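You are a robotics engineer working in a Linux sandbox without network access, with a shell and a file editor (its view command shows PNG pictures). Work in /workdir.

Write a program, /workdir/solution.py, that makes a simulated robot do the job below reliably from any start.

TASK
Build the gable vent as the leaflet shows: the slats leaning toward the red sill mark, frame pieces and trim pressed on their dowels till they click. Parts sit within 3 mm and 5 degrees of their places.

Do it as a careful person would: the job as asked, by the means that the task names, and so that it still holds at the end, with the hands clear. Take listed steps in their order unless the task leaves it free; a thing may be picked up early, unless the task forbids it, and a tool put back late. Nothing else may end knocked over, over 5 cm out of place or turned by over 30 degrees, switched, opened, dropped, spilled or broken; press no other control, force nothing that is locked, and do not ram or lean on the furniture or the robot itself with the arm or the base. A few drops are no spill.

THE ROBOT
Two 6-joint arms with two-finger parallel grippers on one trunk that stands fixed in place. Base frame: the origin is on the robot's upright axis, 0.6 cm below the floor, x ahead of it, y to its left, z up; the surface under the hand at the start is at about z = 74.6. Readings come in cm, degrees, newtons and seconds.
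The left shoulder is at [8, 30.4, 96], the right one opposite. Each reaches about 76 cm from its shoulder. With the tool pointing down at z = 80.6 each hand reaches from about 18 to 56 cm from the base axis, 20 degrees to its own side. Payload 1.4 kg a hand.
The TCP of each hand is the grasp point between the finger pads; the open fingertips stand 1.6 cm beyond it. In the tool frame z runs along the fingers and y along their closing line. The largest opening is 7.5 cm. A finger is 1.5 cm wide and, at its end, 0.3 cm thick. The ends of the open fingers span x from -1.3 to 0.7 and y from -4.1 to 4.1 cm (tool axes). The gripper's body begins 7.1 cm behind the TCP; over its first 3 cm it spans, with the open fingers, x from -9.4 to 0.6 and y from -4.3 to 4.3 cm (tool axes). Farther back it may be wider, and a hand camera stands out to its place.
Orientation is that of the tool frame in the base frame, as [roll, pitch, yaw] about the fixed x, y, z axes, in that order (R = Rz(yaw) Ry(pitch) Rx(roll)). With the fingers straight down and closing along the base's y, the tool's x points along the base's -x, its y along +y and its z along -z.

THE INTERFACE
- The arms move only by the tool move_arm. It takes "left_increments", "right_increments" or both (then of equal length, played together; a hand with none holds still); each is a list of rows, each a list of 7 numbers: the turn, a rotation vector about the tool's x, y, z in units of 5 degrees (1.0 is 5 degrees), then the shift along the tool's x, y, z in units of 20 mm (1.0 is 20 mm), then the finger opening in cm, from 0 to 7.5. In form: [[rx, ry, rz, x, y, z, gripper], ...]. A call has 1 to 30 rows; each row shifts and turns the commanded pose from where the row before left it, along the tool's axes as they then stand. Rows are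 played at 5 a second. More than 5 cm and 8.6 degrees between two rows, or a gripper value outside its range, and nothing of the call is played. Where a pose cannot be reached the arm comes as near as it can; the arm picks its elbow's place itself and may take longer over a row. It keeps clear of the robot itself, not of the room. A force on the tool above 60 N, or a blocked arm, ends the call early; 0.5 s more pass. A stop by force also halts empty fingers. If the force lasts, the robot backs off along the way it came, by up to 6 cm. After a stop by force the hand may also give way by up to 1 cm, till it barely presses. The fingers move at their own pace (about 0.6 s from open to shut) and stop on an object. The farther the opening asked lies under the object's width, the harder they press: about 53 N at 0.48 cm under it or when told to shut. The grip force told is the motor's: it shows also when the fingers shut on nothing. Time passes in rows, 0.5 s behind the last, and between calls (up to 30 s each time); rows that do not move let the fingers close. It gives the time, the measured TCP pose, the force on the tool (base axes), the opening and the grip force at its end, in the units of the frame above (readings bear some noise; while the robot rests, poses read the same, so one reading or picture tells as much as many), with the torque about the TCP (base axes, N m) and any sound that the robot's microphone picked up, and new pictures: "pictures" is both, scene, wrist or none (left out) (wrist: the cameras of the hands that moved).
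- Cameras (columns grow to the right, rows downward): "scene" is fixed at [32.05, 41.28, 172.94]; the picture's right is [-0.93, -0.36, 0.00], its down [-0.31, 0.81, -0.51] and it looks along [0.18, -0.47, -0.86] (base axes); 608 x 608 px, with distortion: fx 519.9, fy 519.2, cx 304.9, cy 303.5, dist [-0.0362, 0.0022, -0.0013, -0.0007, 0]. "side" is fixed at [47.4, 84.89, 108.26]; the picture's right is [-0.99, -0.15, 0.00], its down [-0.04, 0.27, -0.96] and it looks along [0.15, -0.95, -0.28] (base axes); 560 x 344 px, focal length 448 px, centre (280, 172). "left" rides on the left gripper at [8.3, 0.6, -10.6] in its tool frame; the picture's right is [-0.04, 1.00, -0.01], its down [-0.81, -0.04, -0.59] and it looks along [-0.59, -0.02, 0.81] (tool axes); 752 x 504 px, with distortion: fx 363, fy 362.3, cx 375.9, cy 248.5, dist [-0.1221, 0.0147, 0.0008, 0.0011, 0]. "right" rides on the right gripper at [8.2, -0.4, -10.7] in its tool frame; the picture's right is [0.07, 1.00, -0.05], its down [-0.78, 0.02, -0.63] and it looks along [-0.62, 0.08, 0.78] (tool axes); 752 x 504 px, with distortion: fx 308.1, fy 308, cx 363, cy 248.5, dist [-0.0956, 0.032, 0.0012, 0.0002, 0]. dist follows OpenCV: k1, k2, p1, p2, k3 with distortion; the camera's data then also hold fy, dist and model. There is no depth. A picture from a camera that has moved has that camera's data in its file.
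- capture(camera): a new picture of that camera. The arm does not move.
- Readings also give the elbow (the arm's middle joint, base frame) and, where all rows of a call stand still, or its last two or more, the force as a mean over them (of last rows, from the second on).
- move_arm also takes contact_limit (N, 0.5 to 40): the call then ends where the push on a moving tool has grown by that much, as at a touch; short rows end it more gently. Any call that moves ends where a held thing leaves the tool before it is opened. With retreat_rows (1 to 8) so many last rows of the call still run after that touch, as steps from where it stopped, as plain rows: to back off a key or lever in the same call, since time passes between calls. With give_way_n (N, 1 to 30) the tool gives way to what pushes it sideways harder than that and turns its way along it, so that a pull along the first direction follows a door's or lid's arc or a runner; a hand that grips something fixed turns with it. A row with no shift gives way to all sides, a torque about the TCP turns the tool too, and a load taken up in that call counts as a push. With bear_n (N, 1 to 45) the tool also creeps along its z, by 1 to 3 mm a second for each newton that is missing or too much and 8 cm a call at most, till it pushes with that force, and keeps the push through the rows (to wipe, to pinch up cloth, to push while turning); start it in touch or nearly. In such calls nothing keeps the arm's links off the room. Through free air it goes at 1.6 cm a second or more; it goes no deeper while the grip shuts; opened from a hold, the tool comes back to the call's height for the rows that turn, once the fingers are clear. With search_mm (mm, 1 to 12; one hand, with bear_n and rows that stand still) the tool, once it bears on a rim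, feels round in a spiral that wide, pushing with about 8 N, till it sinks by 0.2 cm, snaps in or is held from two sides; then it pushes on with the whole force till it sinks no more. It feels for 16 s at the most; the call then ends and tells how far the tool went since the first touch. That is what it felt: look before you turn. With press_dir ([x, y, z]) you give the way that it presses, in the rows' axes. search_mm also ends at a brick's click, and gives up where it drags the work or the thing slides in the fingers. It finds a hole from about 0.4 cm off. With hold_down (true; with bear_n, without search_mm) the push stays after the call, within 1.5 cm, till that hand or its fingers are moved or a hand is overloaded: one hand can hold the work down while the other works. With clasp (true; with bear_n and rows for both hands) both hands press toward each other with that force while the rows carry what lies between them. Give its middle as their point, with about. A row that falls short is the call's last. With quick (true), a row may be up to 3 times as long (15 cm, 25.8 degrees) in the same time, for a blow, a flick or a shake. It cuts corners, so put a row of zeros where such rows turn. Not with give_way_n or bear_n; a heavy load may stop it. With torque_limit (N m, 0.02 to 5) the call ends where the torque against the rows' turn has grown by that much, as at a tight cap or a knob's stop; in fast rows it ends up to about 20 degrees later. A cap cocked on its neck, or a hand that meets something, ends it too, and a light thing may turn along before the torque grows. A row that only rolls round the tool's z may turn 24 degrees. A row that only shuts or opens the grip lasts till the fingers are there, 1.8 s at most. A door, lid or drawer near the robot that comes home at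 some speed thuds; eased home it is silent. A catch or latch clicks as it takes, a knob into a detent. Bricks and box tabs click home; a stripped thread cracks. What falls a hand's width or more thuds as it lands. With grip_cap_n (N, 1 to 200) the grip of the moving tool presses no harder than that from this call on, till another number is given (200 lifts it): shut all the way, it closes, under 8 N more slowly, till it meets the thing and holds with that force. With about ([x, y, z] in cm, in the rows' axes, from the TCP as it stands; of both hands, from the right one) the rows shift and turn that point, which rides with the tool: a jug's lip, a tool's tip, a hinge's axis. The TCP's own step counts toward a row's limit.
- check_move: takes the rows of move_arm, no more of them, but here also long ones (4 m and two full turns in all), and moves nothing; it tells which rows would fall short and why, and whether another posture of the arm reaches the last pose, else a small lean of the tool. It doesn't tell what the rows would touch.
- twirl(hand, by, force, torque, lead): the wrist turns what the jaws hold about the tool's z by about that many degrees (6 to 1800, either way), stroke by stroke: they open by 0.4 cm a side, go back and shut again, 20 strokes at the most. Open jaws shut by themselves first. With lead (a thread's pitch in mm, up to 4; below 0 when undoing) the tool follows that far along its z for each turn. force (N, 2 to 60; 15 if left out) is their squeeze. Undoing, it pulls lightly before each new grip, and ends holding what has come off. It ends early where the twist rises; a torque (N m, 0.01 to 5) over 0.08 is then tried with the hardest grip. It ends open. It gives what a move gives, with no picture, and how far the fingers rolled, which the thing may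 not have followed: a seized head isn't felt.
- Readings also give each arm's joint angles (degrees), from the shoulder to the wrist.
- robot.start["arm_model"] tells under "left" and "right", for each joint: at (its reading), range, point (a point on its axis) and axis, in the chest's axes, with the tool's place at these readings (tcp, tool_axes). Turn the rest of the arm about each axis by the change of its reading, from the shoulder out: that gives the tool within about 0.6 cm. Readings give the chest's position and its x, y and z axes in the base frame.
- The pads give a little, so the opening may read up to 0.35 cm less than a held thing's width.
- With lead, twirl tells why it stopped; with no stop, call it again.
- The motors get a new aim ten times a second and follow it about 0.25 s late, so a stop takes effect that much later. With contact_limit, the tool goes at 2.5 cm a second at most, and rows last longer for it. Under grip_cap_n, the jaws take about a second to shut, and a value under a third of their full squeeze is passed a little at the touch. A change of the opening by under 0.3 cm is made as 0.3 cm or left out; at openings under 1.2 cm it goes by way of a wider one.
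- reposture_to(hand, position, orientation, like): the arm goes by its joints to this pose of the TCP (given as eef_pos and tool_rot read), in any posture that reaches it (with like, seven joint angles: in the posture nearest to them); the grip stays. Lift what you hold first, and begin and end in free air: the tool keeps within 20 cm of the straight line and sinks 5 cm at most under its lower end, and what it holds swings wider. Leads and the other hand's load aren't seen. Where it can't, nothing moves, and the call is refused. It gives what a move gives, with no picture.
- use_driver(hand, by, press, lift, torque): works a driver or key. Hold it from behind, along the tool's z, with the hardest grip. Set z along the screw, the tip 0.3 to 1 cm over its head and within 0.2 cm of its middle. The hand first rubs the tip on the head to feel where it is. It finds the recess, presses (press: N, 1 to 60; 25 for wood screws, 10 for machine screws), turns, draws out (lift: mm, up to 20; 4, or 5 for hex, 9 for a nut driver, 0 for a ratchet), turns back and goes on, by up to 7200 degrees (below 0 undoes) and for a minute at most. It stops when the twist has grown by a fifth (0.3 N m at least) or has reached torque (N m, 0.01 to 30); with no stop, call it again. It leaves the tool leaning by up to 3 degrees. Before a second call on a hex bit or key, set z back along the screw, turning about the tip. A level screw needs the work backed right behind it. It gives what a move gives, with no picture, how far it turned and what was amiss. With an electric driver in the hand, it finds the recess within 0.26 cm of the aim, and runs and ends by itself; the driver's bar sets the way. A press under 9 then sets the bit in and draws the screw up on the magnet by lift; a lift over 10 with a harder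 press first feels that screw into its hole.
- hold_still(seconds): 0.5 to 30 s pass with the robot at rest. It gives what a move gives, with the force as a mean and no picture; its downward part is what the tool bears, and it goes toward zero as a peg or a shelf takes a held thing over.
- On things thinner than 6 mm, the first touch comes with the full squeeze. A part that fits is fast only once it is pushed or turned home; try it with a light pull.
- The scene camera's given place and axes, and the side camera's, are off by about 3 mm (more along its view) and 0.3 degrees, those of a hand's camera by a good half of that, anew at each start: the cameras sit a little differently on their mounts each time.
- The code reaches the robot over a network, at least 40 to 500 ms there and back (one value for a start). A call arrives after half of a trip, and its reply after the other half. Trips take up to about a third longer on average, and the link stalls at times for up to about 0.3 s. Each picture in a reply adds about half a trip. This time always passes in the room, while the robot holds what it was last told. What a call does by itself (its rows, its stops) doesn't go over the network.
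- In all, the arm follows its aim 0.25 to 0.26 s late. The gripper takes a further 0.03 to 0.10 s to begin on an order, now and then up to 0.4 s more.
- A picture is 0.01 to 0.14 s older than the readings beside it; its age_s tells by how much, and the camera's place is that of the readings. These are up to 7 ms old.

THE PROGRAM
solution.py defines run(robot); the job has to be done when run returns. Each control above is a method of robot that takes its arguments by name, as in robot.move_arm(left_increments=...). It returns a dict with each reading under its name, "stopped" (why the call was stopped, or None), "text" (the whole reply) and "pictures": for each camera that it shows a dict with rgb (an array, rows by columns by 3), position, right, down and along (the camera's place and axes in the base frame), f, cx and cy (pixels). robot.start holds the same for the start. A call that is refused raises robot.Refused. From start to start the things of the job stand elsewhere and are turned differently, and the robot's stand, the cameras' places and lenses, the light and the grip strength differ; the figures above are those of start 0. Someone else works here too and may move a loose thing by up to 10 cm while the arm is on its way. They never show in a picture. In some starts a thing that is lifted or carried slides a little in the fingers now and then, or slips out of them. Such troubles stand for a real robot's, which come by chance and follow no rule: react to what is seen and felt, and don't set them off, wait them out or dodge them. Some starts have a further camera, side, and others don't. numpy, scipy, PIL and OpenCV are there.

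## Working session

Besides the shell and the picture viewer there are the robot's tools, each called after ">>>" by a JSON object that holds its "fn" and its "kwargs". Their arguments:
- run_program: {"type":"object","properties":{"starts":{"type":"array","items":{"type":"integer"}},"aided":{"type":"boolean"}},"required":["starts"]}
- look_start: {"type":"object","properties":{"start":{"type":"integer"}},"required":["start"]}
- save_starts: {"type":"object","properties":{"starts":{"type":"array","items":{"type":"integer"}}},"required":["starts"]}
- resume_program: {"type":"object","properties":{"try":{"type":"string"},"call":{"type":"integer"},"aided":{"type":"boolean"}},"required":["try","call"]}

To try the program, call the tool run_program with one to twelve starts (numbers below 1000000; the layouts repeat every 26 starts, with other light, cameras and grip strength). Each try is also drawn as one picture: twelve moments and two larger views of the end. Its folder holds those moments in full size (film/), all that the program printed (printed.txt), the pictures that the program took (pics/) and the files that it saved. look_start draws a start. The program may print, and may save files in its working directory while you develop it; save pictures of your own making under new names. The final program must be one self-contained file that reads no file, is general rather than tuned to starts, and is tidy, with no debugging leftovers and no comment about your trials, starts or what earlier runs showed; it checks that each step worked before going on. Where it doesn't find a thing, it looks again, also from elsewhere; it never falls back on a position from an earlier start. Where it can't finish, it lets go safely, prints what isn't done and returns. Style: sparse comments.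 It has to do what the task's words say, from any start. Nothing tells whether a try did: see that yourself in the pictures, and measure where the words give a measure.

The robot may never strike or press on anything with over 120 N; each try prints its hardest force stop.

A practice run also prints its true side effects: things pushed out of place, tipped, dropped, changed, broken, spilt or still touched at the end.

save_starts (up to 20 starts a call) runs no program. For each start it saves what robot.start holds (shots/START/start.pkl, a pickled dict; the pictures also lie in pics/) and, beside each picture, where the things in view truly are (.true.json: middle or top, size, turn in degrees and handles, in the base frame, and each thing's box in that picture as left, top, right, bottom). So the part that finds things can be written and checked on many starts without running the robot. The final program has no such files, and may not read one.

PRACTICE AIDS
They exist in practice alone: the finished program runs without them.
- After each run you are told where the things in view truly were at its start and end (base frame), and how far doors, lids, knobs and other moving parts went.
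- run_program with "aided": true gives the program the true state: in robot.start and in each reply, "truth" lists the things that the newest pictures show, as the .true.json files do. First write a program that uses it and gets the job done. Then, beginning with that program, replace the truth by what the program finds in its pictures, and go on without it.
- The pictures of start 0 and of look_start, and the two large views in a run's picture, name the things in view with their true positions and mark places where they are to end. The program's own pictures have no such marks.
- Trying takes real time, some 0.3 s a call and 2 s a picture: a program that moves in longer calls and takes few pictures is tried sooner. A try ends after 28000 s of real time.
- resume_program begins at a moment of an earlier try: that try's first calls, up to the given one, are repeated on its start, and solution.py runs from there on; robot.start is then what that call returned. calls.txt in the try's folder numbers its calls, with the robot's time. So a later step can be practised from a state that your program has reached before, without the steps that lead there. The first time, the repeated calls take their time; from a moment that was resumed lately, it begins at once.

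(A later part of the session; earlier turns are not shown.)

```bash
cd /workdir && cat src/a_geometry.py src/b_shapes.py src/c_vision.py
```

```text
"""Builds the gable vent: jambs, rails, slats, long trims, short trims. Units: cm, degrees, newtons."""
import contextlib
import copy
import itertools

import cv2
import numpy as np
from scipy.ndimage import grey_erosion
from scipy.spatial.transform import Rotation

# ---------------------------------------------------------------- geometry

X, Y, Z = np.eye(3)
SIDE = {"left": 1, "right": -1}
OTHER = {"left": "right", "right": "left"}


def shift(p):
    p = np.asarray(p, float)
    T = np.tile(np.eye(4), p.shape[:-1] + (1, 1))
    T[..., :3, 3] = p
    return T


def turn(axis, angle):
    a = np.radians(np.asarray(angle, float))
    i, j = {"x": (1, 2), "y": (2, 0), "z": (0, 1)}[axis]
    T = np.tile(np.eye(4), a.shape + (1, 1))
    T[..., i, i] = T[..., j, j] = np.cos(a)
    T[..., j, i] = np.sin(a)
    T[..., i, j] = -np.sin(a)
    return T


def inv(T):
    out = np.array(T)
    out[..., :3, :3] = np.swapaxes(T[..., :3, :3], -1, -2)
    out[..., :3, 3] = -np.einsum("...ji,...j->...i", T[..., :3, :3], T[..., :3, 3])
    return out


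def apply(T, points):
    if T.ndim == 2:
        return np.asarray(points, float) @ T[:3, :3].T + T[:3, 3]
    return points @ np.swapaxes(T[..., :3, :3], -1, -2) + T[..., None, :3, 3]


def norm(v):
    return np.linalg.norm(v, axis=-1)


def unit(v):
    return v / (norm(v)[..., None] + 1e-12)


def twist(d, pivot=(0, 0, 0)):
    """Motion by a rotation vector d[:3] about the pivot and a shift d[3:6]."""
    T = np.eye(4)
    T[:3, :3] = Rotation.from_rotvec(d[:3], degrees=True).as_matrix()
    T[:3, 3] = np.asarray(d[3:6]) + pivot - T[:3, :3] @ pivot
    return T


def between(A, B):
    """The twist about A's origin that takes pose A to pose B."""
    w = Rotation.from_matrix(B[..., :3, :3] @ np.swapaxes(A[..., :3, :3], -1, -2)).as_rotvec(degrees=True)
    return np.concatenate([w, B[..., :3, 3] - A[..., :3, 3]], -1)


def apart(A, B):
    d = between(A, B)
    return norm(d[..., 3:]), norm(d[..., :3])


def line(A, B, cm=2.0, degrees=7.0):
    d = between(A, B)
    n = int(max(1, np.ceil(norm(d[3:]) / cm), np.ceil(norm(d[:3]) / degrees)))
    return np.array([twist(d * k / n, A[:3, 3]) @ A for k in range(1, n + 1)])


def spread(degrees, cm, axes=None):
    """Square root of a twist's covariance, from its deviations along the axes of a pose."""
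    S = np.diag(np.r_[np.ones(3) * degrees, np.ones(3) * cm])
    return S if axes is None else np.kron(np.eye(2), axes[:3, :3]) @ S


def carry(pose, pivot):
    """Turns a twist in a pose's own axes into one about the pivot in base axes."""
    R = pose[:3, :3]
    return np.block([[R, 0 * R], [np.radians(np.cross(R.T, pivot - pose[:3, 3]).T), R]])


def grid(*ranges):
    return np.array(list(itertools.product(*ranges)), float)


def heading(v):
    return np.degrees(np.arctan2(v[..., 1], v[..., 0]))


def wrap(angle):
    return (angle + 180) % 360 - 180


def ramp(value, zero, one):
    return np.clip((value - zero) / (one - zero), 0, 1)


def in_batches(function, items, size):
    return np.concatenate([function(some) for some in np.array_split(items, len(items) // size + 1)])


# ---------------------------------------------------------------- arm kinematics

DOWN = turn("y", 180)
UPPER_ARM, FOREARM, WRIST, TOOL = 26.4, (24.5, 0, 6.0), 7.4, (-4.4, 0, -16.63)
JOINT_LOW = np.array([-100, -60, -68, -178, -88, -118.0])
JOINT_HIGH = np.array([100, 118, 85, -2, 88, 118.0])
LINK_WEIGHTS = [((0, 0, 0), 0), ((0, 0, 13), 10), ((12, 0, 5), 10), ((0, 0, -3), 4), ((0, 0, -2), 4), ((0, 0, -7), 7)]


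def shoulder(side):
    return np.array([6.0, 30.0 * SIDE[side], 96.0])


def links(side, q):
    """Poses of the six joints and the tool."""
    q = np.asarray(q, float)
    steps = [shoulder(side), (2, 0, 0), (0, 0, UPPER_ARM), FOREARM, (0, 0, -WRIST), (0, 0, 0)]
    T, out = np.eye(4), []
    for k, (step, axis) in enumerate(zip(steps, "zyyyxz")):
        T = T @ shift(step) @ turn(axis, q[..., k])
        out.append(T)
    return out + [T @ shift(TOOL) @ DOWN]


def forward(side, q):
    return links(side, q)[-1]


def inverse(side, T):
    R = (T @ DOWN)[..., :3, :3]
    w = T[..., :3, 3] - R @ np.array(TOOL) - shoulder(side)
    swing = heading(w)
    R = turn("z", -swing)[..., :3, :3] @ R
    pitch = np.arctan2(R[..., 0, 2], R[..., 2, 2])
    lean = -np.arcsin(np.clip(R[..., 1, 2], -1, 1))
    roll = np.arctan2(R[..., 1, 0], R[..., 1, 1])
    out, up = norm(w[..., :2]) - 2 + WRIST * np.sin(pitch), w[..., 2] + WRIST * np.cos(pitch)
    a, b, d = UPPER_ARM, norm(FOREARM), np.hypot(out, up)
    bend = np.arccos(np.clip((d * d - a * a - b * b) / (2 * a * b), -1, 1)) - np.maximum(d - a - b, 0) / 10
    lift = np.arctan2(out, up) - np.arccos(np.clip((d * d + a * a - b * b) / (2 * a * d), -1, 1))
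    elbow = bend - np.arctan2(FOREARM[0], FOREARM[2])
    return np.stack([swing, *np.degrees([lift, elbow, pitch - lift - elbow, lean, roll])], -1)


def slack(q):
    """Degrees left to the nearest joint limit; below zero the pose is out of reach."""
    return np.minimum(q - JOINT_LOW, JOINT_HIGH - q).min(-1)


def screws(side, q, pivot):
    """The twist about the pivot that a degree of each joint makes; a column for each joint."""
    joints = links(side, q)
    axes = np.stack([T[..., :3, k] for T, k in zip(joints, (2, 1, 1, 1, 0, 2))], -2)
    levers = np.stack([pivot - T[..., :3, 3] for T in joints[:6]], -2)
    return np.swapaxes(np.concatenate([axes, np.radians(np.cross(axes, levers))], -1), -1, -2)


def own_load(side, q):
    """The torques (N m) that the arm's weight puts on its joints."""
    joints, weight, moment, torques = links(side, q), 0, 0, []
    for T, k, (centre, newtons) in zip(joints[5::-1], (2, 0, 1, 1, 1, 2), LINK_WEIGHTS[::-1]):
        weight, moment = weight + newtons, moment + newtons * (T[..., :3, :3] @ centre + T[..., :3, 3])
        torques.append((np.cross(Z, moment - weight * T[..., :3, 3]) * T[..., :3, k]).sum(-1) / 100)
    return np.stack(torques[::-1], -1)


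# ---------------------------------------------------------------- the kit, at its nominal size

FRAME, WINDOW, WINDOW_DEPTH = (10.99, 14.0, 0.555), (6.95, 10.61), 0.82
SILL_MARK = (2.335, 12.845, 13.81)
JAMB, RAIL, SLAT = (1.12, 12.625, 2.325), (0.928, 6.854, 2.325), (0.36, 7.36, 2.5)
LONG_TRIM, SHORT_TRIM, BEAD = (1.86, 13.56, 0.725), (1.86, 6.395, 0.725), (0.37, 0.25)
BOARD, SIGN = (12.61, 14.95, 0.374), (4.62, 0.24, 1.95)
JAMB_DOWEL, RAIL_DOWEL, JAMB_INSET = (8.32, 9.37), (4.21, 11.71), 0.288
DOWEL_RADIUS, DOWEL_HEIGHT, DOWEL_CHAMFER, HOLE_RADIUS = 0.35, 1.0, 0.12, 0.384
SLOT_PITCH, SLOT_DEPTH, SLOT_HALF, SLOT_FLARE, LEAN = 4.024, 0.58, 0.503, 0.178, 35.0
KIT = {"frame": 1, "board": 2, "left jamb": 1, "right jamb": 1, "rail": 2, "slat": 5, "long trim": 2, "short trim": 2}
CORNERS = grid((-1, 1), (-1, 1), (-1, 1))


class Shape:
    """The boxes that a thing fills and the edges that it shows. x runs across it, y along it, z up."""

    def __init__(self, material, half, flips=""):
        self.material, self.half = material, np.array(half, float)
        self.flips = np.array([np.eye(4)] + [turn(axis, 180) for axis in flips])
        self.boxes, self.dowels, self.holes, self.samples = [], [], [], []
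        # Which material shows where, in units of half, and what share of it is enough.
        self.patches = [(material, grid((-0.7, 0, 0.7), np.linspace(-0.92, 0.92, 9), (-0.6, 0.6)), 0.85)]

    def edge(self, a, b, face=(0, 0, 0), other_face=(0, 0, 0), weight=1.0):
        a, b = np.array(a, float), np.array(b, float)
        length = norm(b - a)
        n = max(1, int(length / 0.25))
        self.samples.append([[*(a + t * (b - a)), *((b - a) / n), *face, *other_face, weight, min(t, 1 - t) * length]
                             for t in (np.arange(n) + 0.5) / n])

    def box(self, centre, half, skip=lambda middle: False, coloured=True):
        centre, half = np.array(centre, float), np.array(half, float)
        self.boxes.append([centre, half])
        for k, s, t in itertools.product(range(3), (-1, 1), (-1, 1)):
            along, u, v = np.roll(np.eye(3), -k, 0)
            middle = s * u + t * v
            if not skip(middle):
                ends = (centre + (middle + end * along) * half for end in (-1, 1))
                self.edge(*ends, -s * u * coloured, -t * v * coloured)

    def hole(self, centre):
        self.holes.append(centre)
        self.samples.append([[*(centre + HOLE_RADIUS * out), *(np.cross(Z, out) * 0.2), *out, 0, 0, 0, 2.5, 0.08]
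                             for out in turn("z", range(0, 360, 30))[:, :3, 0]])

    def finish(self):
        s, self.lines = np.vstack(self.samples), np.concatenate([[k] * len(run) for k, run in enumerate(self.samples)])
        self.points, self.steps, self.faces = s[:, :3], s[:, 3:6], s[:, 6:12].reshape(-1, 2, 3)
        self.weights, self.room = s[:, 12], s[:, 13]
        self.boxes = np.array(self.boxes)
        self.dowels, self.holes = (np.reshape(p, (-1, 3)) for p in (self.dowels, self.holes))
        a = np.radians(np.arange(0, 360, 15))
        rings = [(DOWEL_RADIUS, 0), (DOWEL_RADIUS, DOWEL_HEIGHT - 2 * DOWEL_CHAMFER),
                 (DOWEL_RADIUS - DOWEL_CHAMFER, DOWEL_HEIGHT)]
        self.dowel_rings = np.array([np.c_[r * np.cos(a), r * np.sin(a), 0 * a + z] for r, z in rings])
        pin = np.array([DOWEL_RADIUS, DOWEL_RADIUS, DOWEL_HEIGHT / 2])
        self.solids = np.array([*self.boxes, *([p + pin * Z, pin] for p in self.dowels)])
        skin = grid(*(np.linspace(-1, 1, int(h / 0.7) + 2) for h in self.half))
        self.hull = np.vstack([skin[(abs(skin) == 1).sum(1) > 1] * self.half, self.dowels + DOWEL_HEIGHT * Z])
        return self

    def scaled(self, size):
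        shape = copy.copy(self)
        for name in ("half", "points", "steps", "room", "boxes", "dowels", "holes", "dowel_rings", "solids", "hull"):
            setattr(shape, name, getattr(self, name) * size)
        return shape


def frame_shape():
    (w, l, t), (ww, wl), (mark, inner, outer) = FRAME, WINDOW, SILL_MARK
    s = Shape("pine", FRAME)
    s.box((0, 0, 0), FRAME)
    s.boxes = [[(0, 0, -WINDOW_DEPTH / 2), (ww, wl, t - WINDOW_DEPTH / 2)]]
    for k in (-1, 1):
        s.boxes += [[(k * (w + ww) / 2, 0, 0), ((w - ww) / 2, l, t)], [(0, k * (l + wl) / 2, 0), (ww, (l - wl) / 2, t)]]
        for a, b, out in (((k * ww, -wl), (k * ww, wl), k * X), ((-ww, k * wl), (ww, k * wl), k * Y)):
            s.edge((*a, t), (*b, t), out)
            s.edge((*a, t - WINDOW_DEPTH), (*b, t - WINDOW_DEPTH), weight=0.3)
        s.dowels += [(k * x, j * y, t) for x, y in (JAMB_DOWEL, RAIL_DOWEL) for j in (-1, 1)]
        s.edge((k * mark, -inner, t), (k * mark, -outer, t), k * X, weight=2)
    s.edge((-mark, -inner, t), (mark, -inner, t), Y, weight=2)
    s.patches = [("screen", grid(np.linspace(-0.8, 0.8, 4) * ww, np.linspace(-0.85, 0.85, 6) * wl, [0]) / FRAME, 0.7),
                 ("red", grid(np.linspace(-0.9, 0.9, 12) * mark, [-(inner + outer) / 2], [t]) / FRAME, 0.4)]
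    return s.finish()


def jamb_shape(inward):
    t, l, h = JAMB
    s = Shape("pine", JAMB)
    s.box((0, 0, 0), JAMB, skip=lambda m: m[0] == inward and m[2] != 0)
    x, floor, slope, back = inward * t, inward * (t - SLOT_DEPTH), np.tan(np.radians(LEAN)), -inward * X
    top, bottom = [-l], [-l]
    for y in SLOT_PITCH * np.arange(-2, 3):
        for k in (-1, 1):
            wall = y + k * SLOT_HALF
            top.append(wall - h * slope + k * SLOT_FLARE)
            bottom.append(wall + h * slope)
            s.edge((x, bottom[-1], -h), (x, wall - (h - 0.8) * slope, h - 0.8), k * Y)
            s.edge((x, top[-1], h), (floor, top[-1], h), k * Y)
        s.edge((floor, top[-2], h), (floor, top[-1], h), back)
    for ends, z in ((top + [l], h), (bottom + [l], -h)):
        for a, b in zip(ends[::2], ends[1::2]):
            s.edge((x, a, z), (x, b, z), back, -np.sign(z) * Z)
    for k in (-1, 1):
        s.dowels.append((-inward * JAMB_INSET, k * JAMB_DOWEL[1], h))
        s.hole((-inward * JAMB_INSET, k * JAMB_DOWEL[1], -h))
    return s.finish()


def rail_shape():
    s = Shape("pine", RAIL, "z")
    s.box((0, 0, 0), RAIL)
    for k in (-1, 1):
        s.dowels.append((0, k * RAIL_DOWEL[0], RAIL[2]))
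        s.hole((0, k * RAIL_DOWEL[0], -RAIL[2]))
    return s.finish()


def slat_shape():
    s = Shape("cedar", SLAT, "zxy")
    s.box((0, 0, 0), SLAT)
    return s.finish()


def trim_shape(half, hole):
    (w, l, h), inner, bead = half, half[0] - BEAD[0], BEAD[1]
    s = Shape("white", half, "z")
    s.box((0, 0, -bead / 2), (w, l, h - bead / 2), skip=lambda m: m[2] == 1)
    for k in (-1, 1):
        s.boxes.append([(k * (w + inner) / 2, 0, h - bead / 2), ((w - inner) / 2, l, bead / 2)])
        s.edge((k * w, -l, h), (k * w, l, h), -k * X, -Z)
        s.edge((-inner, k * l, h - bead), (inner, k * l, h - bead), -k * Y, -Z)
    for z, k in itertools.product((-h, h - bead), (-1, 1)):
        s.hole((0, k * hole, z))
    return s.finish()


def board_shape():
    s = Shape("green", BOARD)
    s.box((0, 0, 0), BOARD)
    s.box((0, BOARD[1] - SIGN[1], BOARD[2] + SIGN[2]), SIGN, coloured=False)
    s.patches = [("green", grid(*[np.linspace(-0.93, 0.93, 9)] * 2, [1]), 0.3)]
    return s.finish()


SHAPES = {"frame": frame_shape(), "board": board_shape(), "left jamb": jamb_shape(1), "right jamb": jamb_shape(-1),
          "rail": rail_shape(), "slat": slat_shape(), "long trim": trim_shape(LONG_TRIM, JAMB_DOWEL[1]),
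          "short trim": trim_shape(SHORT_TRIM, RAIL_DOWEL[0])}


class Seat:
    """A part's place on the frame, whose sill is at -y."""

    def __init__(self, name, kind, place, attitude=np.eye(4)):
        self.name, self.kind, self.place, self.attitude, self.part = name, kind, np.array(place), attitude, None

    def local(self, size):
        return shift(self.place * size) @ self.attitude


def leaflet():
    low, high = FRAME[2] + JAMB[2], FRAME[2] + 2 * JAMB[2] + LONG_TRIM[2]
    across, sides, ends = turn("z", 90), (("left", -1), ("right", 1)), (("head", 1), ("sill", -1))
    return [*(Seat(f"{n} jamb", f"{n} jamb", (k * (JAMB_DOWEL[0] - JAMB_INSET), 0, low)) for n, k in sides),
            *(Seat(f"{n} rail", "rail", (0, k * RAIL_DOWEL[1], low), across) for n, k in ends),
            *(Seat(f"slat {k + 3}", "slat", (0, k * SLOT_PITCH, low), turn("x", LEAN) @ across) for k in range(2, -3, -1)),
            *(Seat(f"{n} trim", "long trim", (k * JAMB_DOWEL[0], 0, high)) for n, k in sides),
            *(Seat(f"{n} trim", "short trim", (0, k * RAIL_DOWEL[1], high), across) for n, k in ends)]


class Thing:
    def __init__(self, kind, shape, pose):
        self.kind, self.shape, self.pose = kind, shape, pose

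    @property
    def middle(self):
        return self.pose[:3, 3]

    def at(self, pose):
        return Thing(self.kind, self.shape, pose)


def box_distance(points, solids):
    out = abs(points[..., None, :] - solids[:, 0]) - solids[:, 1]
    return (norm(np.maximum(out, 0)) + np.minimum(out.max(-1), 0)).min(-1)


# ---------------------------------------------------------------- pictures

OPPONENT = np.array([[0.3, 0.5, 0.2], [1.1, -1.1, 0], [0.45, 0.45, -0.9]], np.float32)
LINE_ERROR = 0.45  # pixels


def lookup(image, uv):
    """Bilinear samples of an image at any array of pixel positions."""
    flat = np.asarray(uv, np.float32).reshape(-1, 2)
    padded = np.zeros((len(flat) // 512 * 512 + 512, 2), np.float32)
    padded[:len(flat)] = flat
    out = cv2.remap(image, padded.reshape(-1, 512, 2), None, cv2.INTER_LINEAR, borderMode=cv2.BORDER_REPLICATE)
    return out.reshape(len(padded), -1)[:len(flat)].reshape(np.shape(uv)[:-1] + image.shape[2:]).astype(np.float32)


def likeness(material, rgb):
    """From 0 to 1: how well colours suit a material."""
    r, g, b = np.moveaxis(np.log(rgb + 12), -1, 0)
    red, yellow, glare = r - g, g - b, ramp(rgb[..., 0], 215, 250)
    if material == "any":
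        return np.ones_like(red)
    if material == "green":
        return ramp(red, -0.02, -0.1)
    if material == "screen":
        return ramp(rgb[..., 1], 170, 110) * ramp(abs(red), 0.25, 0.14) * ramp(yellow, 0.25, 0.12)
    if material == "red":
        return ramp(red, 0.3, 0.55)
    if material == "cedar":
        return ramp(red - 0.25 * yellow, 0.1, 0.2)
    if material == "white":
        shade = ramp(rgb[..., 1], 170, 120)
        return ramp(abs(red) - 0.08 * shade, 0.17, 0.11) * ramp(yellow - 0.12 * shade, 0.17, 0.08) * ramp(rgb[..., 1], 35, 70)
    return ramp(red, -0.1, -0.02) * ramp(red, 0.38, 0.27) * ramp(yellow + 0.05 * glare, 0.02, 0.09)


class View:
    """A picture with its camera; `blocked` marks the pixels that the robot covers."""

    def __init__(self, picture):
        smooth = cv2.GaussianBlur(np.asarray(picture["rgb"], np.float32), (0, 0), 0.7)
        self.rgb, self.gain, self.size = np.uint8(smooth + 0.49), 1, np.array(smooth.shape[1::-1])
        self.focal = np.array([picture["f"], picture.get("fy", picture["f"])])
        self.centre = np.array([picture["cx"], picture["cy"]])
        self.dist = np.array(picture.get("dist", np.zeros(5)), float)
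        self.pose = shift(picture["position"])
        self.pose[:3, :3] = Rotation.from_matrix(np.transpose([picture[k] for k in ("right", "down", "along")])).as_matrix()
        self.widest = 1.3 * norm(self.size / 2 / self.focal)
        self.blocked = np.zeros(self.rgb.shape[:2], np.uint8)
        colour = 100 * smooth @ OPPONENT.T
        self.light = np.uint16(cv2.GaussianBlur(colour[..., 0], (0, 0), 3) + 4000)
        self.slopes = [np.int16(cv2.Scharr(colour, cv2.CV_32F, *d, scale=1 / 32)) for d in ((1, 0), (0, 1))]
        self.grain = float(np.percentile(norm(self.slopes[0][::3, ::3]), 35))

    @property
    def eye(self):
        return self.pose[:3, 3]

    def project(self, points):
        p = (points - self.eye) @ self.pose[:3, :3]
        depth = np.maximum(p[..., 2], 1e-2)
        x, y = p[..., 0] / depth, p[..., 1] / depth
        k1, k2, p1, p2, k3 = self.dist
        near = x * x + y * y < self.widest ** 2
        r = np.where(near, x * x + y * y, self.widest ** 2)
        gain = 1 + r * (k1 + r * (k2 + r * k3))
        u = x * gain + near * (2 * p1 * x * y + p2 * (r + 2 * x * x))
        v = y * gain + near * (2 * p2 * x * y + p1 * (r + 2 * y * y))
        return np.clip(np.stack([u, v], -1) * self.focal + self.centre, -4000, 4000)

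    def rays(self, uv):
        flat = seen = (uv - self.centre) / self.focal
        for _ in range(10):
            rays = np.concatenate([flat, np.ones_like(flat[..., :1])], -1) @ self.pose[:3, :3].T
            flat = flat + seen - (self.project(self.eye + rays) - self.centre) / self.focal
        return rays

    def free(self, uv, border=3):
        inside = ((uv > border) & (uv < self.size - 1 - border)).all(-1)
        px = np.clip(np.rint(uv).astype(int), 0, self.size - 1)
        return inside & (self.blocked[px[..., 1], px[..., 0]] == 0)

    def sees(self, points, things):
        seen = self.free(self.project(points))
        for thing in things if seen.any() else ():
            back = inv(thing.pose)
            eye, index = apply(back, self.eye), np.flatnonzero(seen)
            rays = apply(back, points[index]) - eye
            near = norm(np.cross(unit(rays), eye)) < norm(thing.shape.half)
            index, rays = index[near], rays[near] + 1e-9
            for centre, half in thing.shape.boxes:
                a, b = (centre - half + 0.012 - eye) / rays, (centre + half - 0.012 - eye) / rays
                enter, leave = np.minimum(a, b).max(1), np.maximum(a, b).min(1)
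                seen[index[(enter < leave) & (enter < 1) & (leave > 0)]] = False
        return seen

    def likeness(self, material, uv):
        return likeness(material, lookup(self.rgb, uv) * self.gain)


def outline(view, thing, others, spacing):
    """Visible edge samples: place, picture normal, weight, half length in pixels, which sides show the thing, line."""
    shape, R = thing.shape, thing.pose[:3, :3]
    points = apply(thing.pose, shape.points)
    uv = view.project(points)
    run = view.project(points + shape.steps @ R.T) - uv
    share = np.minimum(norm(run) * np.maximum(shape.weights, 1) / spacing, 1) * view.free(uv) * (norm(points - view.eye) > 5)
    facing = np.einsum("nfk,nk->nf", shape.faces, unit(points - view.eye) @ R).max(1)
    share *= (facing > 0.08) | ~shape.faces[:, 1].any(1)
    index = np.flatnonzero(np.diff(np.floor(np.r_[0, np.cumsum(share)] + 0.5)))
    index = index[view.sees(points[index], [thing, *others])]
    points, uv, run = points[index], uv[index], run[index]
    normal = unit(run[:, ::-1] * (1, -1))
    inward = np.einsum("nfk,nk->nf", view.project(points[:, None] + shape.faces[index] @ R.T * 0.5) - uv[:, None], normal)
    sides = np.stack([(inward < -0.8).any(1), (inward > 0.8).any(1)], 1)
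    reach = np.minimum(shape.room[index] * norm(run) / norm(shape.steps[index]) * 0.7, 4)
    found = [(points, normal, np.minimum(shape.weights[index], 1), reach, sides, shape.lines[index])]
    for k, foot in enumerate(shape.dowels):
        rings = apply(thing.pose, foot + shape.dowel_rings)
        across = 2 * shape.dowel_rings[0, 0, 0] * view.focal[0] / norm(rings[0, 0] - view.eye)
        if across < 5 or not view.sees(rings.mean(1)[1:], [thing, *others]).all():
            continue
        flat = view.project(rings)
        up = np.radians(heading(flat[2].mean(0) - flat[0].mean(0)))
        a = up + np.radians([90, 270, 90, 270, 0, 180, 45, 135, 225, 315][:10 if across > 12 else 6])
        normal = np.c_[np.cos(a), np.sin(a)]
        best = (flat.reshape(-1, 2) @ normal.T).argmax(0)
        points = rings.reshape(-1, 3)[best]
        k4 = best[:4] % rings.shape[1]
        points[:4] = rings[0, k4] + (rings[1, k4] - rings[0, k4]) * np.array([0.3, 0.3, 0.7, 0.7])[:, None]
        keep = view.sees(points, [thing, *others])
        n = keep.sum()
        found.append((points[keep], normal[keep], np.ones(n), np.full(n, across / 10), np.zeros((n, 2), bool), [-1 - k] * n))
    return [np.concatenate(column) for column in zip(*found)]


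class Edges:
    """The picture's edges near a model's outline: per sample, a few offsets along the normal with their strengths."""

    def __init__(self, views, things, others, pivot, root, spacing, widest):
        rows = []
        for view, thing in itertools.product(views, things):
            rest = [t for t in (*things, *others) if t is not thing]
            points, normal, weight, reach, sides, lines = outline(view, thing, rest, spacing)
            if not len(points):
                continue
            uv = view.project(points)
            slope = np.einsum("nak,nk->na", view.project(points[:, None] + 0.01 * np.eye(3)) - uv[:, None], normal) * 100
            arm = points - pivot
            jacobian = np.c_[np.radians(np.cross(arm, slope)), slope, (arm * slope).sum(1)]
            span = int(np.clip(2.5 * np.percentile(norm(jacobian[:, :len(root)] @ root), 90) + 3, 4, widest))
            offset, strength = self.search(view, thing.shape.material, uv, normal, reach, sides, span)
            rows.append((jacobian, weight, offset, strength, slope, lines + 1000 * len(rows)))
        self.count = sum(len(r[0]) for r in rows)
        if self.count:
            self.jacobian, self.weight, self.offset, self.strength, self.slope, lines = map(np.concatenate, zip(*rows))
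            self.firsts = np.flatnonzero(np.diff(lines, prepend=np.inf))

    @staticmethod
    def search(view, material, uv, normal, reach, sides, span, keep=7):
        tangent = normal[:, ::-1] * (1, -1)
        steps = np.arange(-span - 1, span + 2)
        spots = uv[:, None] + steps[:, None] * normal[:, None]
        taps = spots + (np.linspace(-1, 1, 3)[:, None, None] * reach[:, None] * tangent)[:, :, None]
        gx, gy = (lookup(g, taps).mean(0) for g in view.slopes)
        across, along = (norm(gx * d[:, 0, None, None] + gy * d[:, 1, None, None]) for d in (normal, tangent))
        before, here, after = across[:, :-2], across[:, 1:-1], across[:, 2:]
        clear = np.maximum(here - 1.2 * along[:, 1:-1] - 0.6 * view.grain, 0) * ((here > before) & (here >= after))
        clear = clear / (clear + 0.012 * lookup(view.light, spots[:, 1:-1]))
        offset = steps[1:-1] + np.clip(0.5 * (after - before) / np.maximum(2 * here - before - after, 1e-6), -0.5, 0.5)
        for side, k in zip(sides.T, (-2, 2)):
            like = view.likeness(material, spots[side, 1:-1] + k * normal[side, None])
            clear[side] *= 0.25 + 0.75 * like
        best = np.argsort(-clear, 1)[:, :keep]
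        return np.take_along_axis(offset, best, 1), np.take_along_axis(clear, best, 1)

    def match(self, moved, blur):
        return self.strength * np.exp(-0.5 * ((self.offset - moved[:, None]) / blur) ** 2)

    def score(self, moved, blur):
        return self.weight @ self.match(moved, blur).max(1)

    def explore(self, J, home, count):
        """Good starting points among many random draws from the prior."""
        draws = np.random.default_rng(0).normal(size=(count, J.shape[1])) * np.linspace(0.3, 1.4, count)[:, None] + home
        blur = np.clip(np.median(norm(J)) / 3, 1.2, 4)
        steps = np.arange(-45, 46)
        table = (self.strength[:, :, None] * np.exp(-0.5 * ((self.offset[:, :, None] - steps) / blur) ** 2)).max(1)
        cells = np.clip(np.rint(draws @ J.T).astype(int) + 45, 0, 90)
        scores = table[np.arange(len(J)), cells] @ self.weight - ((draws - home) ** 2).sum(1) / 2
        return draws[np.argsort(-scores)[:8]], blur

    def equations(self, J, w, aim):
        """Normal equations, allowing that each line as a whole is seen a little off its place."""
        rows = np.c_[J, aim]
        sums = np.add.reduceat(rows.T * w, self.firsts, 1)
        both = (rows.T * w) @ rows - sums / (np.add.reduceat(w, self.firsts) + LINE_ERROR ** -2) @ sums.T
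        return both[:-1, :-1], both[:-1, -1]

    def descend(self, J, home, u, blurs):
        for blur in blurs:
            match = self.match(J @ u, blur)
            total = match.sum(1)
            aim = (match * self.offset).sum(1) / (total + 1e-9)
            w = self.weight * total / (total + 0.15) / max(blur, 0.8) ** 2
            info, pull = self.equations(J, w, aim)
            u = np.linalg.solve(info + np.eye(len(u)), pull + home)
        return self.score(J @ u, 1.0) - ((u - home) ** 2).sum() / 2, u, w, aim


def agreement(met):
    """From 0 to 1, out of how much was met and how much was looked for: of a whole outline, and of its ends."""
    return min(met[0, 0] / (met[0, 1] + 2), 1.35 * (met[1, 0] + 2) / (met[1, 1] + 3))


class Fit:
    """Moves things as one body, within the prior `root`, till their outlines meet the pictures' edges.

    A seventh row of root lets their size change. info and pull are the normal equations for a further twist and
    change of size."""

    def __init__(self, views, things, others, root, pivot=None, spacing=7, draws=1500, rounds=3, fine=False):
        pivot = things[0].middle if pivot is None else pivot
        others = [t for t in others if t not in things]
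        u = np.zeros(root.shape[1])
        self.motion, self.growth = np.eye(4), 0.0
        for k in range(fine, fine + rounds):
            moved = [Thing(t.kind, t.shape.scaled(1 + self.growth), self.motion @ t.pose) for t in things]
            edges = Edges(views, moved, others, apply(self.motion, pivot), root, spacing * (1 if k else 1.5),
                          (40, 7, 4)[min(k, 2)])
            if edges.count < 8:
                self.met = np.zeros((2, 2))
                break
            J = edges.jacobian[:, :len(root)] @ root
            starts, blurs = [0 * u], [2, 1.5, 1, 0.8, 0.7] if k < 2 else [0.8, 0.7, 0.6]
            if k == 0 and draws:
                more, blur = edges.explore(J, -u, draws)
                starts, blurs = starts + list(more), np.geomspace(1.5 * blur, 1, 8)
            _, step, w, aim = max((edges.descend(J, -u, start, blurs) for start in starts), key=lambda r: r[0])
            u = u + step
            self.motion, self.growth = twist(root @ u, pivot), sum(root[6:] @ u)
            weights = edges.weight * (unit(edges.slope) @ moved[0].pose[:3, 1]) ** [[0], [2]]
            self.met = np.c_[weights @ edges.match(J @ step, 1.0).max(1), weights.sum(1)]
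            self.info, self.pull = edges.equations(edges.jacobian, w, aim - J @ step)
        self.pose, self.quality, self.count = self.motion @ things[0].pose, agreement(self.met), self.met[0, 1]
```

```bash
cd /workdir && cat src/d_arm.py src/e_world.py
```

```text
# ---------------------------------------------------------------- what is believed


class Belief:
    """One Gaussian over all that is uncertain. Each owner keeps its own mean and takes corrections to it."""

    def __init__(self, size=180):
        self.cov, self.owners, self.spare = np.zeros((size, size)), [], np.eye(size)

    def enrol(self, root, correct):
        rows, self.spare = self.spare[:len(root)], self.spare[len(root):]
        self.owners.append((rows, correct))
        self.renew(rows, root)
        return rows

    def renew(self, rows, root, keep=0.0):
        fade = 1 + (keep - 1) * rows.sum(0)
        self.cov = self.cov * np.outer(fade, fade) + rows.T @ root @ root.T @ rows

    def root(self, J):
        values, vectors = np.linalg.eigh(J @ self.cov @ J.T)
        return vectors * np.sqrt(np.maximum(values, 0))

    def surprise(self, H, z):
        return np.sqrt(z @ np.linalg.solve(H @ self.cov @ H.T + np.eye(len(z)), z))

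    def learn(self, measures):
        """Each measure is a function that gives a Jacobian and a residual, both scaled to unit noise."""
        total = np.zeros(len(self.cov))
        for _ in range(2):
            H, z = map(np.concatenate, zip(*(measure() for measure in measures)))
            gain = np.linalg.solve(H @ self.cov @ H.T + np.eye(len(z)), H @ self.cov).T
            step = gain @ (z + H @ total) - total
            total += step
            for rows, correct in self.owners:
                correct(rows @ step)
        self.cov = self.cov - gain @ H @ self.cov
        self.cov = (self.cov + self.cov.T) / 2


class Placed:
    """Something whose pose is believed. It rides on its parent, if it has one."""

    def __init__(self, belief):
        self.belief, self.parent, self.local = belief, None, None
        self.rows = belief.enrol(np.zeros((6, 6)), self.correct)

    def correct(self, step):
        if self.local is not None:
            self.local = self.local @ twist(step)

    @property
    def pose(self):
        return self.parent.pose @ self.local if self.parent else self.local

    def jacobian(self, pivot):
        own = carry(self.pose, pivot) @ self.rows
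        return own + self.parent.jacobian(pivot) if self.parent else own

    def put(self, pose, degrees, cm, parent=None, axes=None):
        self.parent, self.local = parent, inv(parent.pose) @ pose if parent else pose
        self.doubt(degrees, cm, axes, keep=0)

    def forget(self):
        self.parent = self.local = None

    def doubt(self, degrees, cm, axes=None, keep=1):
        relative = np.eye(4) if axes is None else inv(self.pose) @ axes
        self.belief.renew(self.rows, carry(relative, np.zeros(3)) @ spread(degrees, cm), keep)


class Body(Placed, Thing):
    def __init__(self, belief, kind, shapes):
        super().__init__(belief)
        self.kind, self.shapes, self.fixed = kind, shapes, False

    @property
    def shape(self):
        return self.shapes[self.kind]


# ---------------------------------------------------------------- one arm

# A finger's sections: tool z, tool x of its back edge, thickness.
FINGER = np.array([(1.6, -0.5, 0.3), (-0.6, -2.6, 0.7), (-1.8, -3.8, 1.1), (-3.2, -5.2, 1.8), (-4.5, -7.0, 2.6),
                   (-5.3, -9.4, 2.9), (-7.1, -9.4, 2.9)])
FINGER_FRONT, TIP, WIDEST = 0.68, 1.6, 7.5
FINGERTIPS = grid((FINGER[0, 1], FINGER_FRONT), (-FINGER[0, 2], FINGER[0, 2]), [TIP])
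PALM = grid((-9.4, FINGER_FRONT), (-5, 5), (-9.2, -6.4))
# Balls round the gripper's motor, the camera and its boom: tool x, y, z and radius.
HAND_BALLS = np.array([(-4.4, 0, -11, 3.6), (-4.4, 0, -14, 3.6), (-4.4, 0, -17, 4.0), (8.8, 0, -11.6, 1.5),
                       (6.5, 0, -11.6, 0.9), (4.5, 0, -11.6, 0.9), (2.5, 0, -11.6, 0.9), (0.5, 0, -11.6, 0.9)])
LIMBS = [(1, grid([0], [0], (20, 26.4))), (2, grid((2, 7, 12, 17, 21, 24.5), [0], [6])),
         (3, np.array([(0, 0, -5), (5, 0, -7.4)]))]
LIMB_RADIUS = 4.5
# A joint trails its aim by up to FRICTION; that lag builds up by STICKING times the joint's own motion.
FRICTION = np.array([0.26, 0.74, 0.37, 0.43, 0.46, 0.32])
STICKING = np.array([1.2, 4.5, 2.6, 1.8, 2.3, 1.6])
STIFFNESS = np.array([1.3, 1.3, 1.3, 0.26, 0.2, 0.2])
WANDER = np.array([0.13, 0.09, 0.11, 0.18, 0.18, 0.18])


def read_pose(reply, side):
    T = shift(reply[side + "_eef_pos"])
    T[:3, :3] = Rotation.from_euler("xyz", reply[side + "_tool_rot"], degrees=True).as_matrix()
    return T


def hand_hulls(width):
    hulls = [PALM]
    for k, pair in itertools.product((-1, 1), zip(FINGER, FINGER[1:])):
        hulls.append(np.vstack([grid((back, FINGER_FRONT), (k * width / 2, k * (width / 2 + thick)), [z])
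                                for z, back, thick in pair]))
    return hulls


def hand_skin():
    """Balls over the shut hand: x, y, z, radius, and the way along y that each goes as the hand opens."""
    balls = [(*ball, 0) for ball in HAND_BALLS]
    balls += [(x, y, -7.4, 1.3, 0) for x, y in grid(np.linspace(-8.8, 0, 5), np.linspace(-4.2, 4.2, 5))]
    for z in (1.6, 1.0, 0.3, -0.6, -1.8, -3.2, -4.5, -5.4):
        back, thick = (np.interp(-z, -FINGER[:, 0], FINGER[:, k]) for k in (1, 2))
        for x, y, k in grid(np.linspace(back, FINGER_FRONT, 3 if z > 0 else 5), (0, thick), (-1, 1)):
            balls.append((x, k * y, z, 0, k))
    return np.array(balls)


HAND_SKIN = hand_skin()


def hand_points(tool, width):
    return apply(tool, HAND_SKIN[:, :3] + np.multiply.outer(width, HAND_SKIN[:, 4:] * Y) / 2)


class Arm:
    """Readings and aim of one arm, and how its true pose differs from the one that is read."""

    def __init__(self, belief, side, start):
        self.belief, self.side, self.held, self.touching = belief, side, None, False
        self.q = self.aim = self.goal = self.visited = inverse(side, read_pose(start, side))
        self.width, self.opening, self.clasp = start[side + "_width"], WIDEST, 0.0
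        self.droop, self.lag = np.zeros((2, 6))
        self.home = forward(side, self.q)[:3, 3]
        # Rows: joint offsets, twist of the base, sag per N m, backlash, what varies from posture to posture.
        self.errors = np.zeros((5, 6))
        self.errors[2:4] = (0, 0.05, 0.06, 0.21, 0.31, 0), (0, -0.08, -0.26, 0.11, 0.16, 0)
        root = np.diag(np.ravel([(0.3, 0.3, 0.3, 1.9, 1.6, 2.6), (0.65, 0.65, 0.45, 0.28, 0.28, 0.28),
                                 (0, 0.02, 0.03, 0.1, 0.1, 0.1), (0, 0.15, 0.13, 0.13, 0.1, 0.1), WANDER]))
        root[9:12, :6] = -screws(side, self.q, self.home)[3:] @ root[:6, :6]
        self.rows = belief.enrol(root, self.correct)
        self.correct(np.zeros(30))
        self.lens, self.camera = View(start["pictures"][side]), Placed(belief)
        self.camera.put(self.pose @ inv(read_pose(start, side)) @ self.lens.pose, 0.12, 0.15, self)
        block(self.lens, [apply(read_pose(start, side), hull) for hull in hand_hulls(WIDEST)], 8)
        self.rest = np.array([20.0 * SIDE[side], -35, 20, -45, 0, 0])

    def correct(self, step):
        self.errors += step.reshape(5, 6)
        self.base = twist(self.errors[1], self.home)
        self.pose = self.tool(self.visited)

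    def visit(self, q):
        """Pictures are from now on taken as made in this posture."""
        keep = np.exp(-norm(q - self.visited) / 25 - 0.005)
        self.belief.renew(self.rows[24:], np.diag(WANDER) * np.sqrt(1 - keep ** 2), keep)
        self.visited = q
        self.correct(np.r_[np.zeros(24), (keep - 1) * self.errors[4]])

    def unsettle(self, touching):
        """A touch, and the end of one, bends the links a little."""
        if touching or self.touching:
            self.belief.renew(self.rows[24:], np.diag(WANDER) * (1 + touching), 0.3)
            self.correct(np.r_[np.zeros(24), -0.7 * self.errors[4]])
        self.touching = touching

    def offsets(self, q):
        load = own_load(self.side, q)
        return self.errors[0] + self.errors[2] * load + self.errors[3] * np.tanh(load / 0.1) + self.errors[4]

    def tool(self, q):
        return self.base @ forward(self.side, q + self.offsets(q))

    def solve(self, tool):
        q = true = inverse(self.side, inv(self.base) @ tool)
        for _ in range(3):
            q = true - self.offsets(q)
        return q

    def solve_roughly(self, tool):
        return inverse(self.side, inv(self.base) @ tool) - self.errors[0]

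    def jacobian(self, pivot):
        load = own_load(self.side, self.visited)
        joints = screws(self.side, self.visited + self.errors[0], apply(inv(self.base), pivot))
        parts = [joints, carry(shift(self.home), pivot), joints * load, joints * np.tanh(load / 0.1), joints]
        return np.hstack(parts) @ self.rows

    def limbs(self, q):
        """Centres of the balls round the upper arm, the forearm and the wrist."""
        joints = links(self.side, q + self.errors[0])
        return np.concatenate([apply(self.base @ joints[k], centres) for k, centres in LIMBS], -2)

    def hulls(self):
        ball = unit(np.vstack([CORNERS, np.eye(3), -np.eye(3)])) * 1.12
        return ([apply(self.pose, hull) for hull in hand_hulls(self.width)]
                + [apply(self.pose, b[:3] + b[3] * ball) for b in HAND_BALLS]
                + [centre + LIMB_RADIUS * ball for centre in self.limbs(self.q)])

    def give(self, q, force, point):
        """How far beyond q the joints are to be aimed for the hand to exert a force at a point."""
        return np.degrees(force @ screws(self.side, q, point)[..., 3:, :]) / 100 / STIFFNESS

    def weight(self, q):
        if not self.held:
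            return 0
        newtons = 0.0045 * 8 * self.held.shape.boxes[:, 1].prod(1).sum()
        return self.give(q, newtons * Z, (forward(self.side, q) @ self.held.local)[..., :3, 3])

    def lead(self, path, start):
        """The aims that take the joints along a path in spite of friction and load."""
        lags, self.goal = [], path[-1]
        for step in np.diff([start, *path], axis=0):
            self.lag = np.clip(self.lag + STICKING * step, -FRICTION, FRICTION)
            lags.append(self.lag)
        return path + self.droop + self.weight(path) + lags


def block(view, hulls, margin):
    for hull in hulls:
        if ((hull - view.eye) @ view.pose[:3, 2]).min() > 1:
            shape = cv2.convexHull(view.project(hull).astype(np.int32))
            cv2.fillConvexPoly(view.blocked, shape, 1)
            cv2.polylines(view.blocked, [shape], True, 1, 2 * margin)


# ---------------------------------------------------------------- the work table as it is believed to be

# The robot's platform, mast and shoulders, as boxes.
TRUNK = np.array([[(0, 0, 83), (16, 45, 7)], [(0, 0, 130), (4, 4, 45)], *([shoulder(side), (6.5, 6, 6)] for side in SIDE)])
SCREEN_TINT = (0.99, 1, 1.035)
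SIGHTING_FLOOR = np.diag([0.05, 0.05, 0.05, 0.012, 0.012, 0.012, 0.001]) ** 2


class Sighting:
    """What one picture tells about one body's pose relative to the camera."""

    def __init__(self, world, view, body, fit):
        self.world, self.view, self.body, self.size = world, view, body, world.size
        self.quality, self.count, self.relative = fit.quality, fit.count, inv(view.pose) @ fit.pose
        axes = np.eye(7)
        axes[:6, :6] = spread(1, 1, fit.pose)
        info, pull = 1.5 * axes.T @ fit.info @ axes, 1.5 * axes.T @ fit.pull
        soften = np.linalg.inv(np.eye(7) + info @ SIGHTING_FLOOR)
        values, vectors = np.linalg.eigh(soften @ info)
        values = np.sqrt(np.maximum(values, 1e-6))
        self.scale, self.residual = (vectors * values).T, vectors.T @ soften @ pull / values

    def __call__(self):
        camera, pose = self.view.camera, self.body.pose
        J = spread(1, 1, pose).T @ (self.body.jacobian(pose[:3, 3]) - camera.jacobian(pose[:3, 3]))
        off = np.r_[between(np.eye(4), inv(pose) @ camera.pose @ self.relative), self.size - self.world.size]
        return self.scale @ np.vstack([J, self.world.rows[0]]), self.residual + self.scale @ off


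class World:
    def __init__(self, start):
        self.belief, self.size, self.table, self.shapes = Belief(), 1.02, 74.5, {}
        self.rows = self.belief.enrol(np.diag([0.04, 1.0]), self.correct)
        self.correct(np.zeros(2))
        self.arms = {side: Arm(self.belief, side, start) for side in SIDE}
        self.overhead = Placed(self.belief)
        self.overhead.put(View(start["pictures"]["scene"]).pose, 0.3, (0.3, 0.3, 0.6))
        self.bodies = [Body(self.belief, kind, self.shapes) for kind, count in KIT.items() for _ in range(count)]
        # The arms stay short of what may stand behind the farthest thing of the kit.
        self.edge, self.farthest, self.gains = None, 62, {}
        self.frame, self.boards, self.parts = self.bodies[0], self.bodies[1:3], self.bodies[3:]

    def correct(self, step):
        self.size, self.table = self.size + step[0], self.table + step[1]
        self.shapes.update({kind: shape.scaled(self.size) for kind, shape in SHAPES.items()})

    def known(self, *but):
        return [body for body in self.bodies if body.local is not None and body not in but]

    def stack(self, body):
        return [body, *(b for b in self.known() if b.parent is body)]

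    def other(self, arm):
        return self.arms[OTHER[arm.side]]

    def seat_pose(self, seat):
        return self.frame.pose @ seat.local(self.size)

    def over_frame(self, part):
        return (abs(apply(inv(self.frame.pose) @ part.pose, part.shape.hull)) < self.frame.shape.half - 1)[:, :2].all(1).any()

    def inland(self, points):
        """How far points lie behind the table's near edge."""
        return points[..., :2] @ self.edge[:2] - self.edge[2]

    def lay_flat(self, body):
        """Takes in that a body lies on the table."""
        def measure():
            J, up = body.jacobian(body.middle), body.pose[:3, 2]
            half = body.shape.half[2]
            H = np.array([J[0], J[1], J[5] - self.rows[1] - half * self.rows[0]])
            z = np.array([np.degrees(up[1]), -np.degrees(up[0]), self.table + half - body.middle[2]])
            return H / 0.02, z / 0.02
        self.belief.learn([measure])

    def view(self, name, picture):
        view = View(picture)
        view.arm = self.arms.get(name)
        view.camera = view.arm.camera if view.arm else self.overhead
        view.pose, view.q = view.camera.pose, view.arm and view.arm.q
        view.gain = self.gains.get(view.camera, 1)
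        for arm in self.arms.values():
            block(view, arm.hulls(), 5 if arm is view.arm else 2)
        return view

    def balance_colours(self, views):
        """Takes each camera's colour cast out, going by the frame's grey screen."""
        points, others = apply(self.frame.pose, self.frame.shape.patches[0][1] * self.frame.shape.half), self.known(self.frame)
        for camera in {view.camera for view in views} - set(self.gains):
            own = [view for view in views if view.camera is camera]
            greys = np.vstack([lookup(view.rgb, view.project(points))[view.sees(points, others)] for view in own])
            if len(greys) > 8:
                self.gains[camera] = np.clip(np.median(greys[:, 1:2] / (greys + 0.1), 0) * SCREEN_TINT, 0.8, 1.25)
                for view in own:
                    view.gain = self.gains[camera]

    def together(self, body, anchor):
        root, vent = self.belief.root(body.jacobian(body.middle) - anchor.jacobian(body.middle)), self.stack(self.frame)
        return (body in vent) == (anchor in vent) and np.linalg.norm(root[:3]) / 20 + np.linalg.norm(root[3:]) < 0.3

    def study(self, views, focus=None):
        """Matches the bodies to each picture, group by rigid group, then the one in focus to all pictures at once."""
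        for view in views:
            if view.arm:
                view.arm.visit(view.q)
            view.pose, view.met = view.camera.pose, {}
            still = {body: body.at(body.pose) for body in self.known()}
            shown = {body: outline(view, thing, [t for t in still.values() if t is not thing], 7)[2].sum()
                     for body, thing in still.items() if body is not focus}
            waiting = sorted((body for body in shown if shown[body] >= 12), key=shown.get, reverse=True)
            while waiting:
                groups = [[b for b in waiting if self.together(b, anchor)] for anchor in waiting[:4]]
                group = max(groups, key=lambda bodies: sum(map(shown.get, bodies)))
                waiting = [body for body in waiting if body not in group]
                self.sight([view], group)
        if focus:
            self.sight(views, [focus], focus.parent is not self.frame)
        for arm in self.arms.values():
            arm.visit(arm.q)

    def sight(self, views, group, restless=False):
        pivot = np.mean([body.middle for body in group], 0)
        roots = [self.belief.root(group[0].jacobian(pivot) - view.camera.jacobian(pivot)) for view in views]
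        root = np.hstack([max(roots, key=np.linalg.norm), spread(0.1, 0.04)])
        things, others = [b.at(b.pose) for b in group], [b.at(b.pose) for b in self.known(*group)]
        whole, sightings = None, []
        for widen in (0.9, 4):
            if whole is None or whole.quality < (0.65 if restless else 0.45):
                draws = int(np.clip(1500 * np.linalg.norm(root[:3]) * widen, 300, 9000))
                fit = Fit(views, things, others, root * widen, pivot, draws=draws)
                whole = fit if whole is None or fit.quality > whole.quality + 0.08 else whole
        things = [t.at(whole.motion @ t.pose) for t in things]
        for view, (body, thing) in itertools.product(views, zip(group, things)):
            fit = Fit([view], [thing], things + others, spread(0.4, 0.08), draws=0, rounds=1, fine=True)
            view.met[body] = fit.met
            if min(whole.quality, fit.quality) > 0.36 and fit.count >= 12:
                sightings.append(Sighting(self, view, body, fit))
        surprises = [self.belief.surprise(*sighting()) for sighting in sightings if sighting.quality > 0.5]
        if restless and max(surprises, default=0) > 6:
            group[0].doubt(3, 0.5)
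        elif group[0] in self.stack(self.frame) and whole.count > 100 and min(surprises, default=0) > 5:
            self.frame.doubt((0, 0, 3), (1, 1, 0))
        sightings = [sighting for sighting in sightings if self.belief.surprise(*sighting()) < 9]
        if sightings:
            self.belief.learn(sightings)
        for view in views:
            view.pose = view.camera.pose

    def trace(self, views, body, starts, least, degrees, cm, axes=None):
        """Seeks a body and what rides on it from each of several starting poses, and tells whether it was found."""
        group = self.stack(body)
        others, root = [b.at(b.pose) for b in self.known(*group)], spread(degrees, cm, axes)
        fits = [Fit(views, [b.at(pose @ inv(body.pose) @ b.pose) for b in group], others, root, spacing=9) for pose in starts]
        best = max(fits, key=lambda fit: fit.quality * fit.count / (fit.count + 15))
        if best.quality > least:
            body.put(best.pose, np.divide(degrees, 5), np.divide(cm, 5), body.parent, axes)
        return best.quality > least

    def clearance(self, points, radii, things):
        """For each cloud of balls, its gap to the bounds of the work space, then to each thing; 3 cm at most."""
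        radii = np.broadcast_to(radii, points.shape[:-1])
        gaps = np.full((len(points), len(things) + 1), 3.0)
        floor = np.minimum(np.minimum(points[..., 2] - self.table, self.farthest - points[..., 0]) - radii, 3)
        close = points[..., 0] < 27
        floor[close] = np.minimum(floor[close], box_distance(points[close], TRUNK) - radii[close] - 1.5)
        gaps[:, 0] = floor.min(1)
        low, high = (points - radii[..., None]).min(1) - 3, (points + radii[..., None]).max(1) + 3
        for k, thing in enumerate(things, 1):
            pose, solids = thing.pose, thing.shape.solids
            corners = apply(pose, (solids[:, None, 0] + CORNERS * solids[:, None, 1]).reshape(-1, 3))
            clouds = np.flatnonzero(((low < corners.max(0)) & (high > corners.min(0))).all(1))
            i, j = np.nonzero(points[clouds, :, 2] - radii[clouds] < corners[:, 2].max() + 3)
            i = clouds[i]
            local = apply(inv(pose), points[i, j])
            near = (abs(local) - (abs(solids[:, 0]) + solids[:, 1]).max(0)).max(1) - radii[i, j] < 3
            np.minimum.at(gaps[:, k], i[near], box_distance(local[near], solids) - radii[i, j][near])
        return gaps

    def hand_clearance(self, tools, width, things):
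        return self.clearance(hand_points(tools, width), HAND_SKIN[:, 3], things)
```

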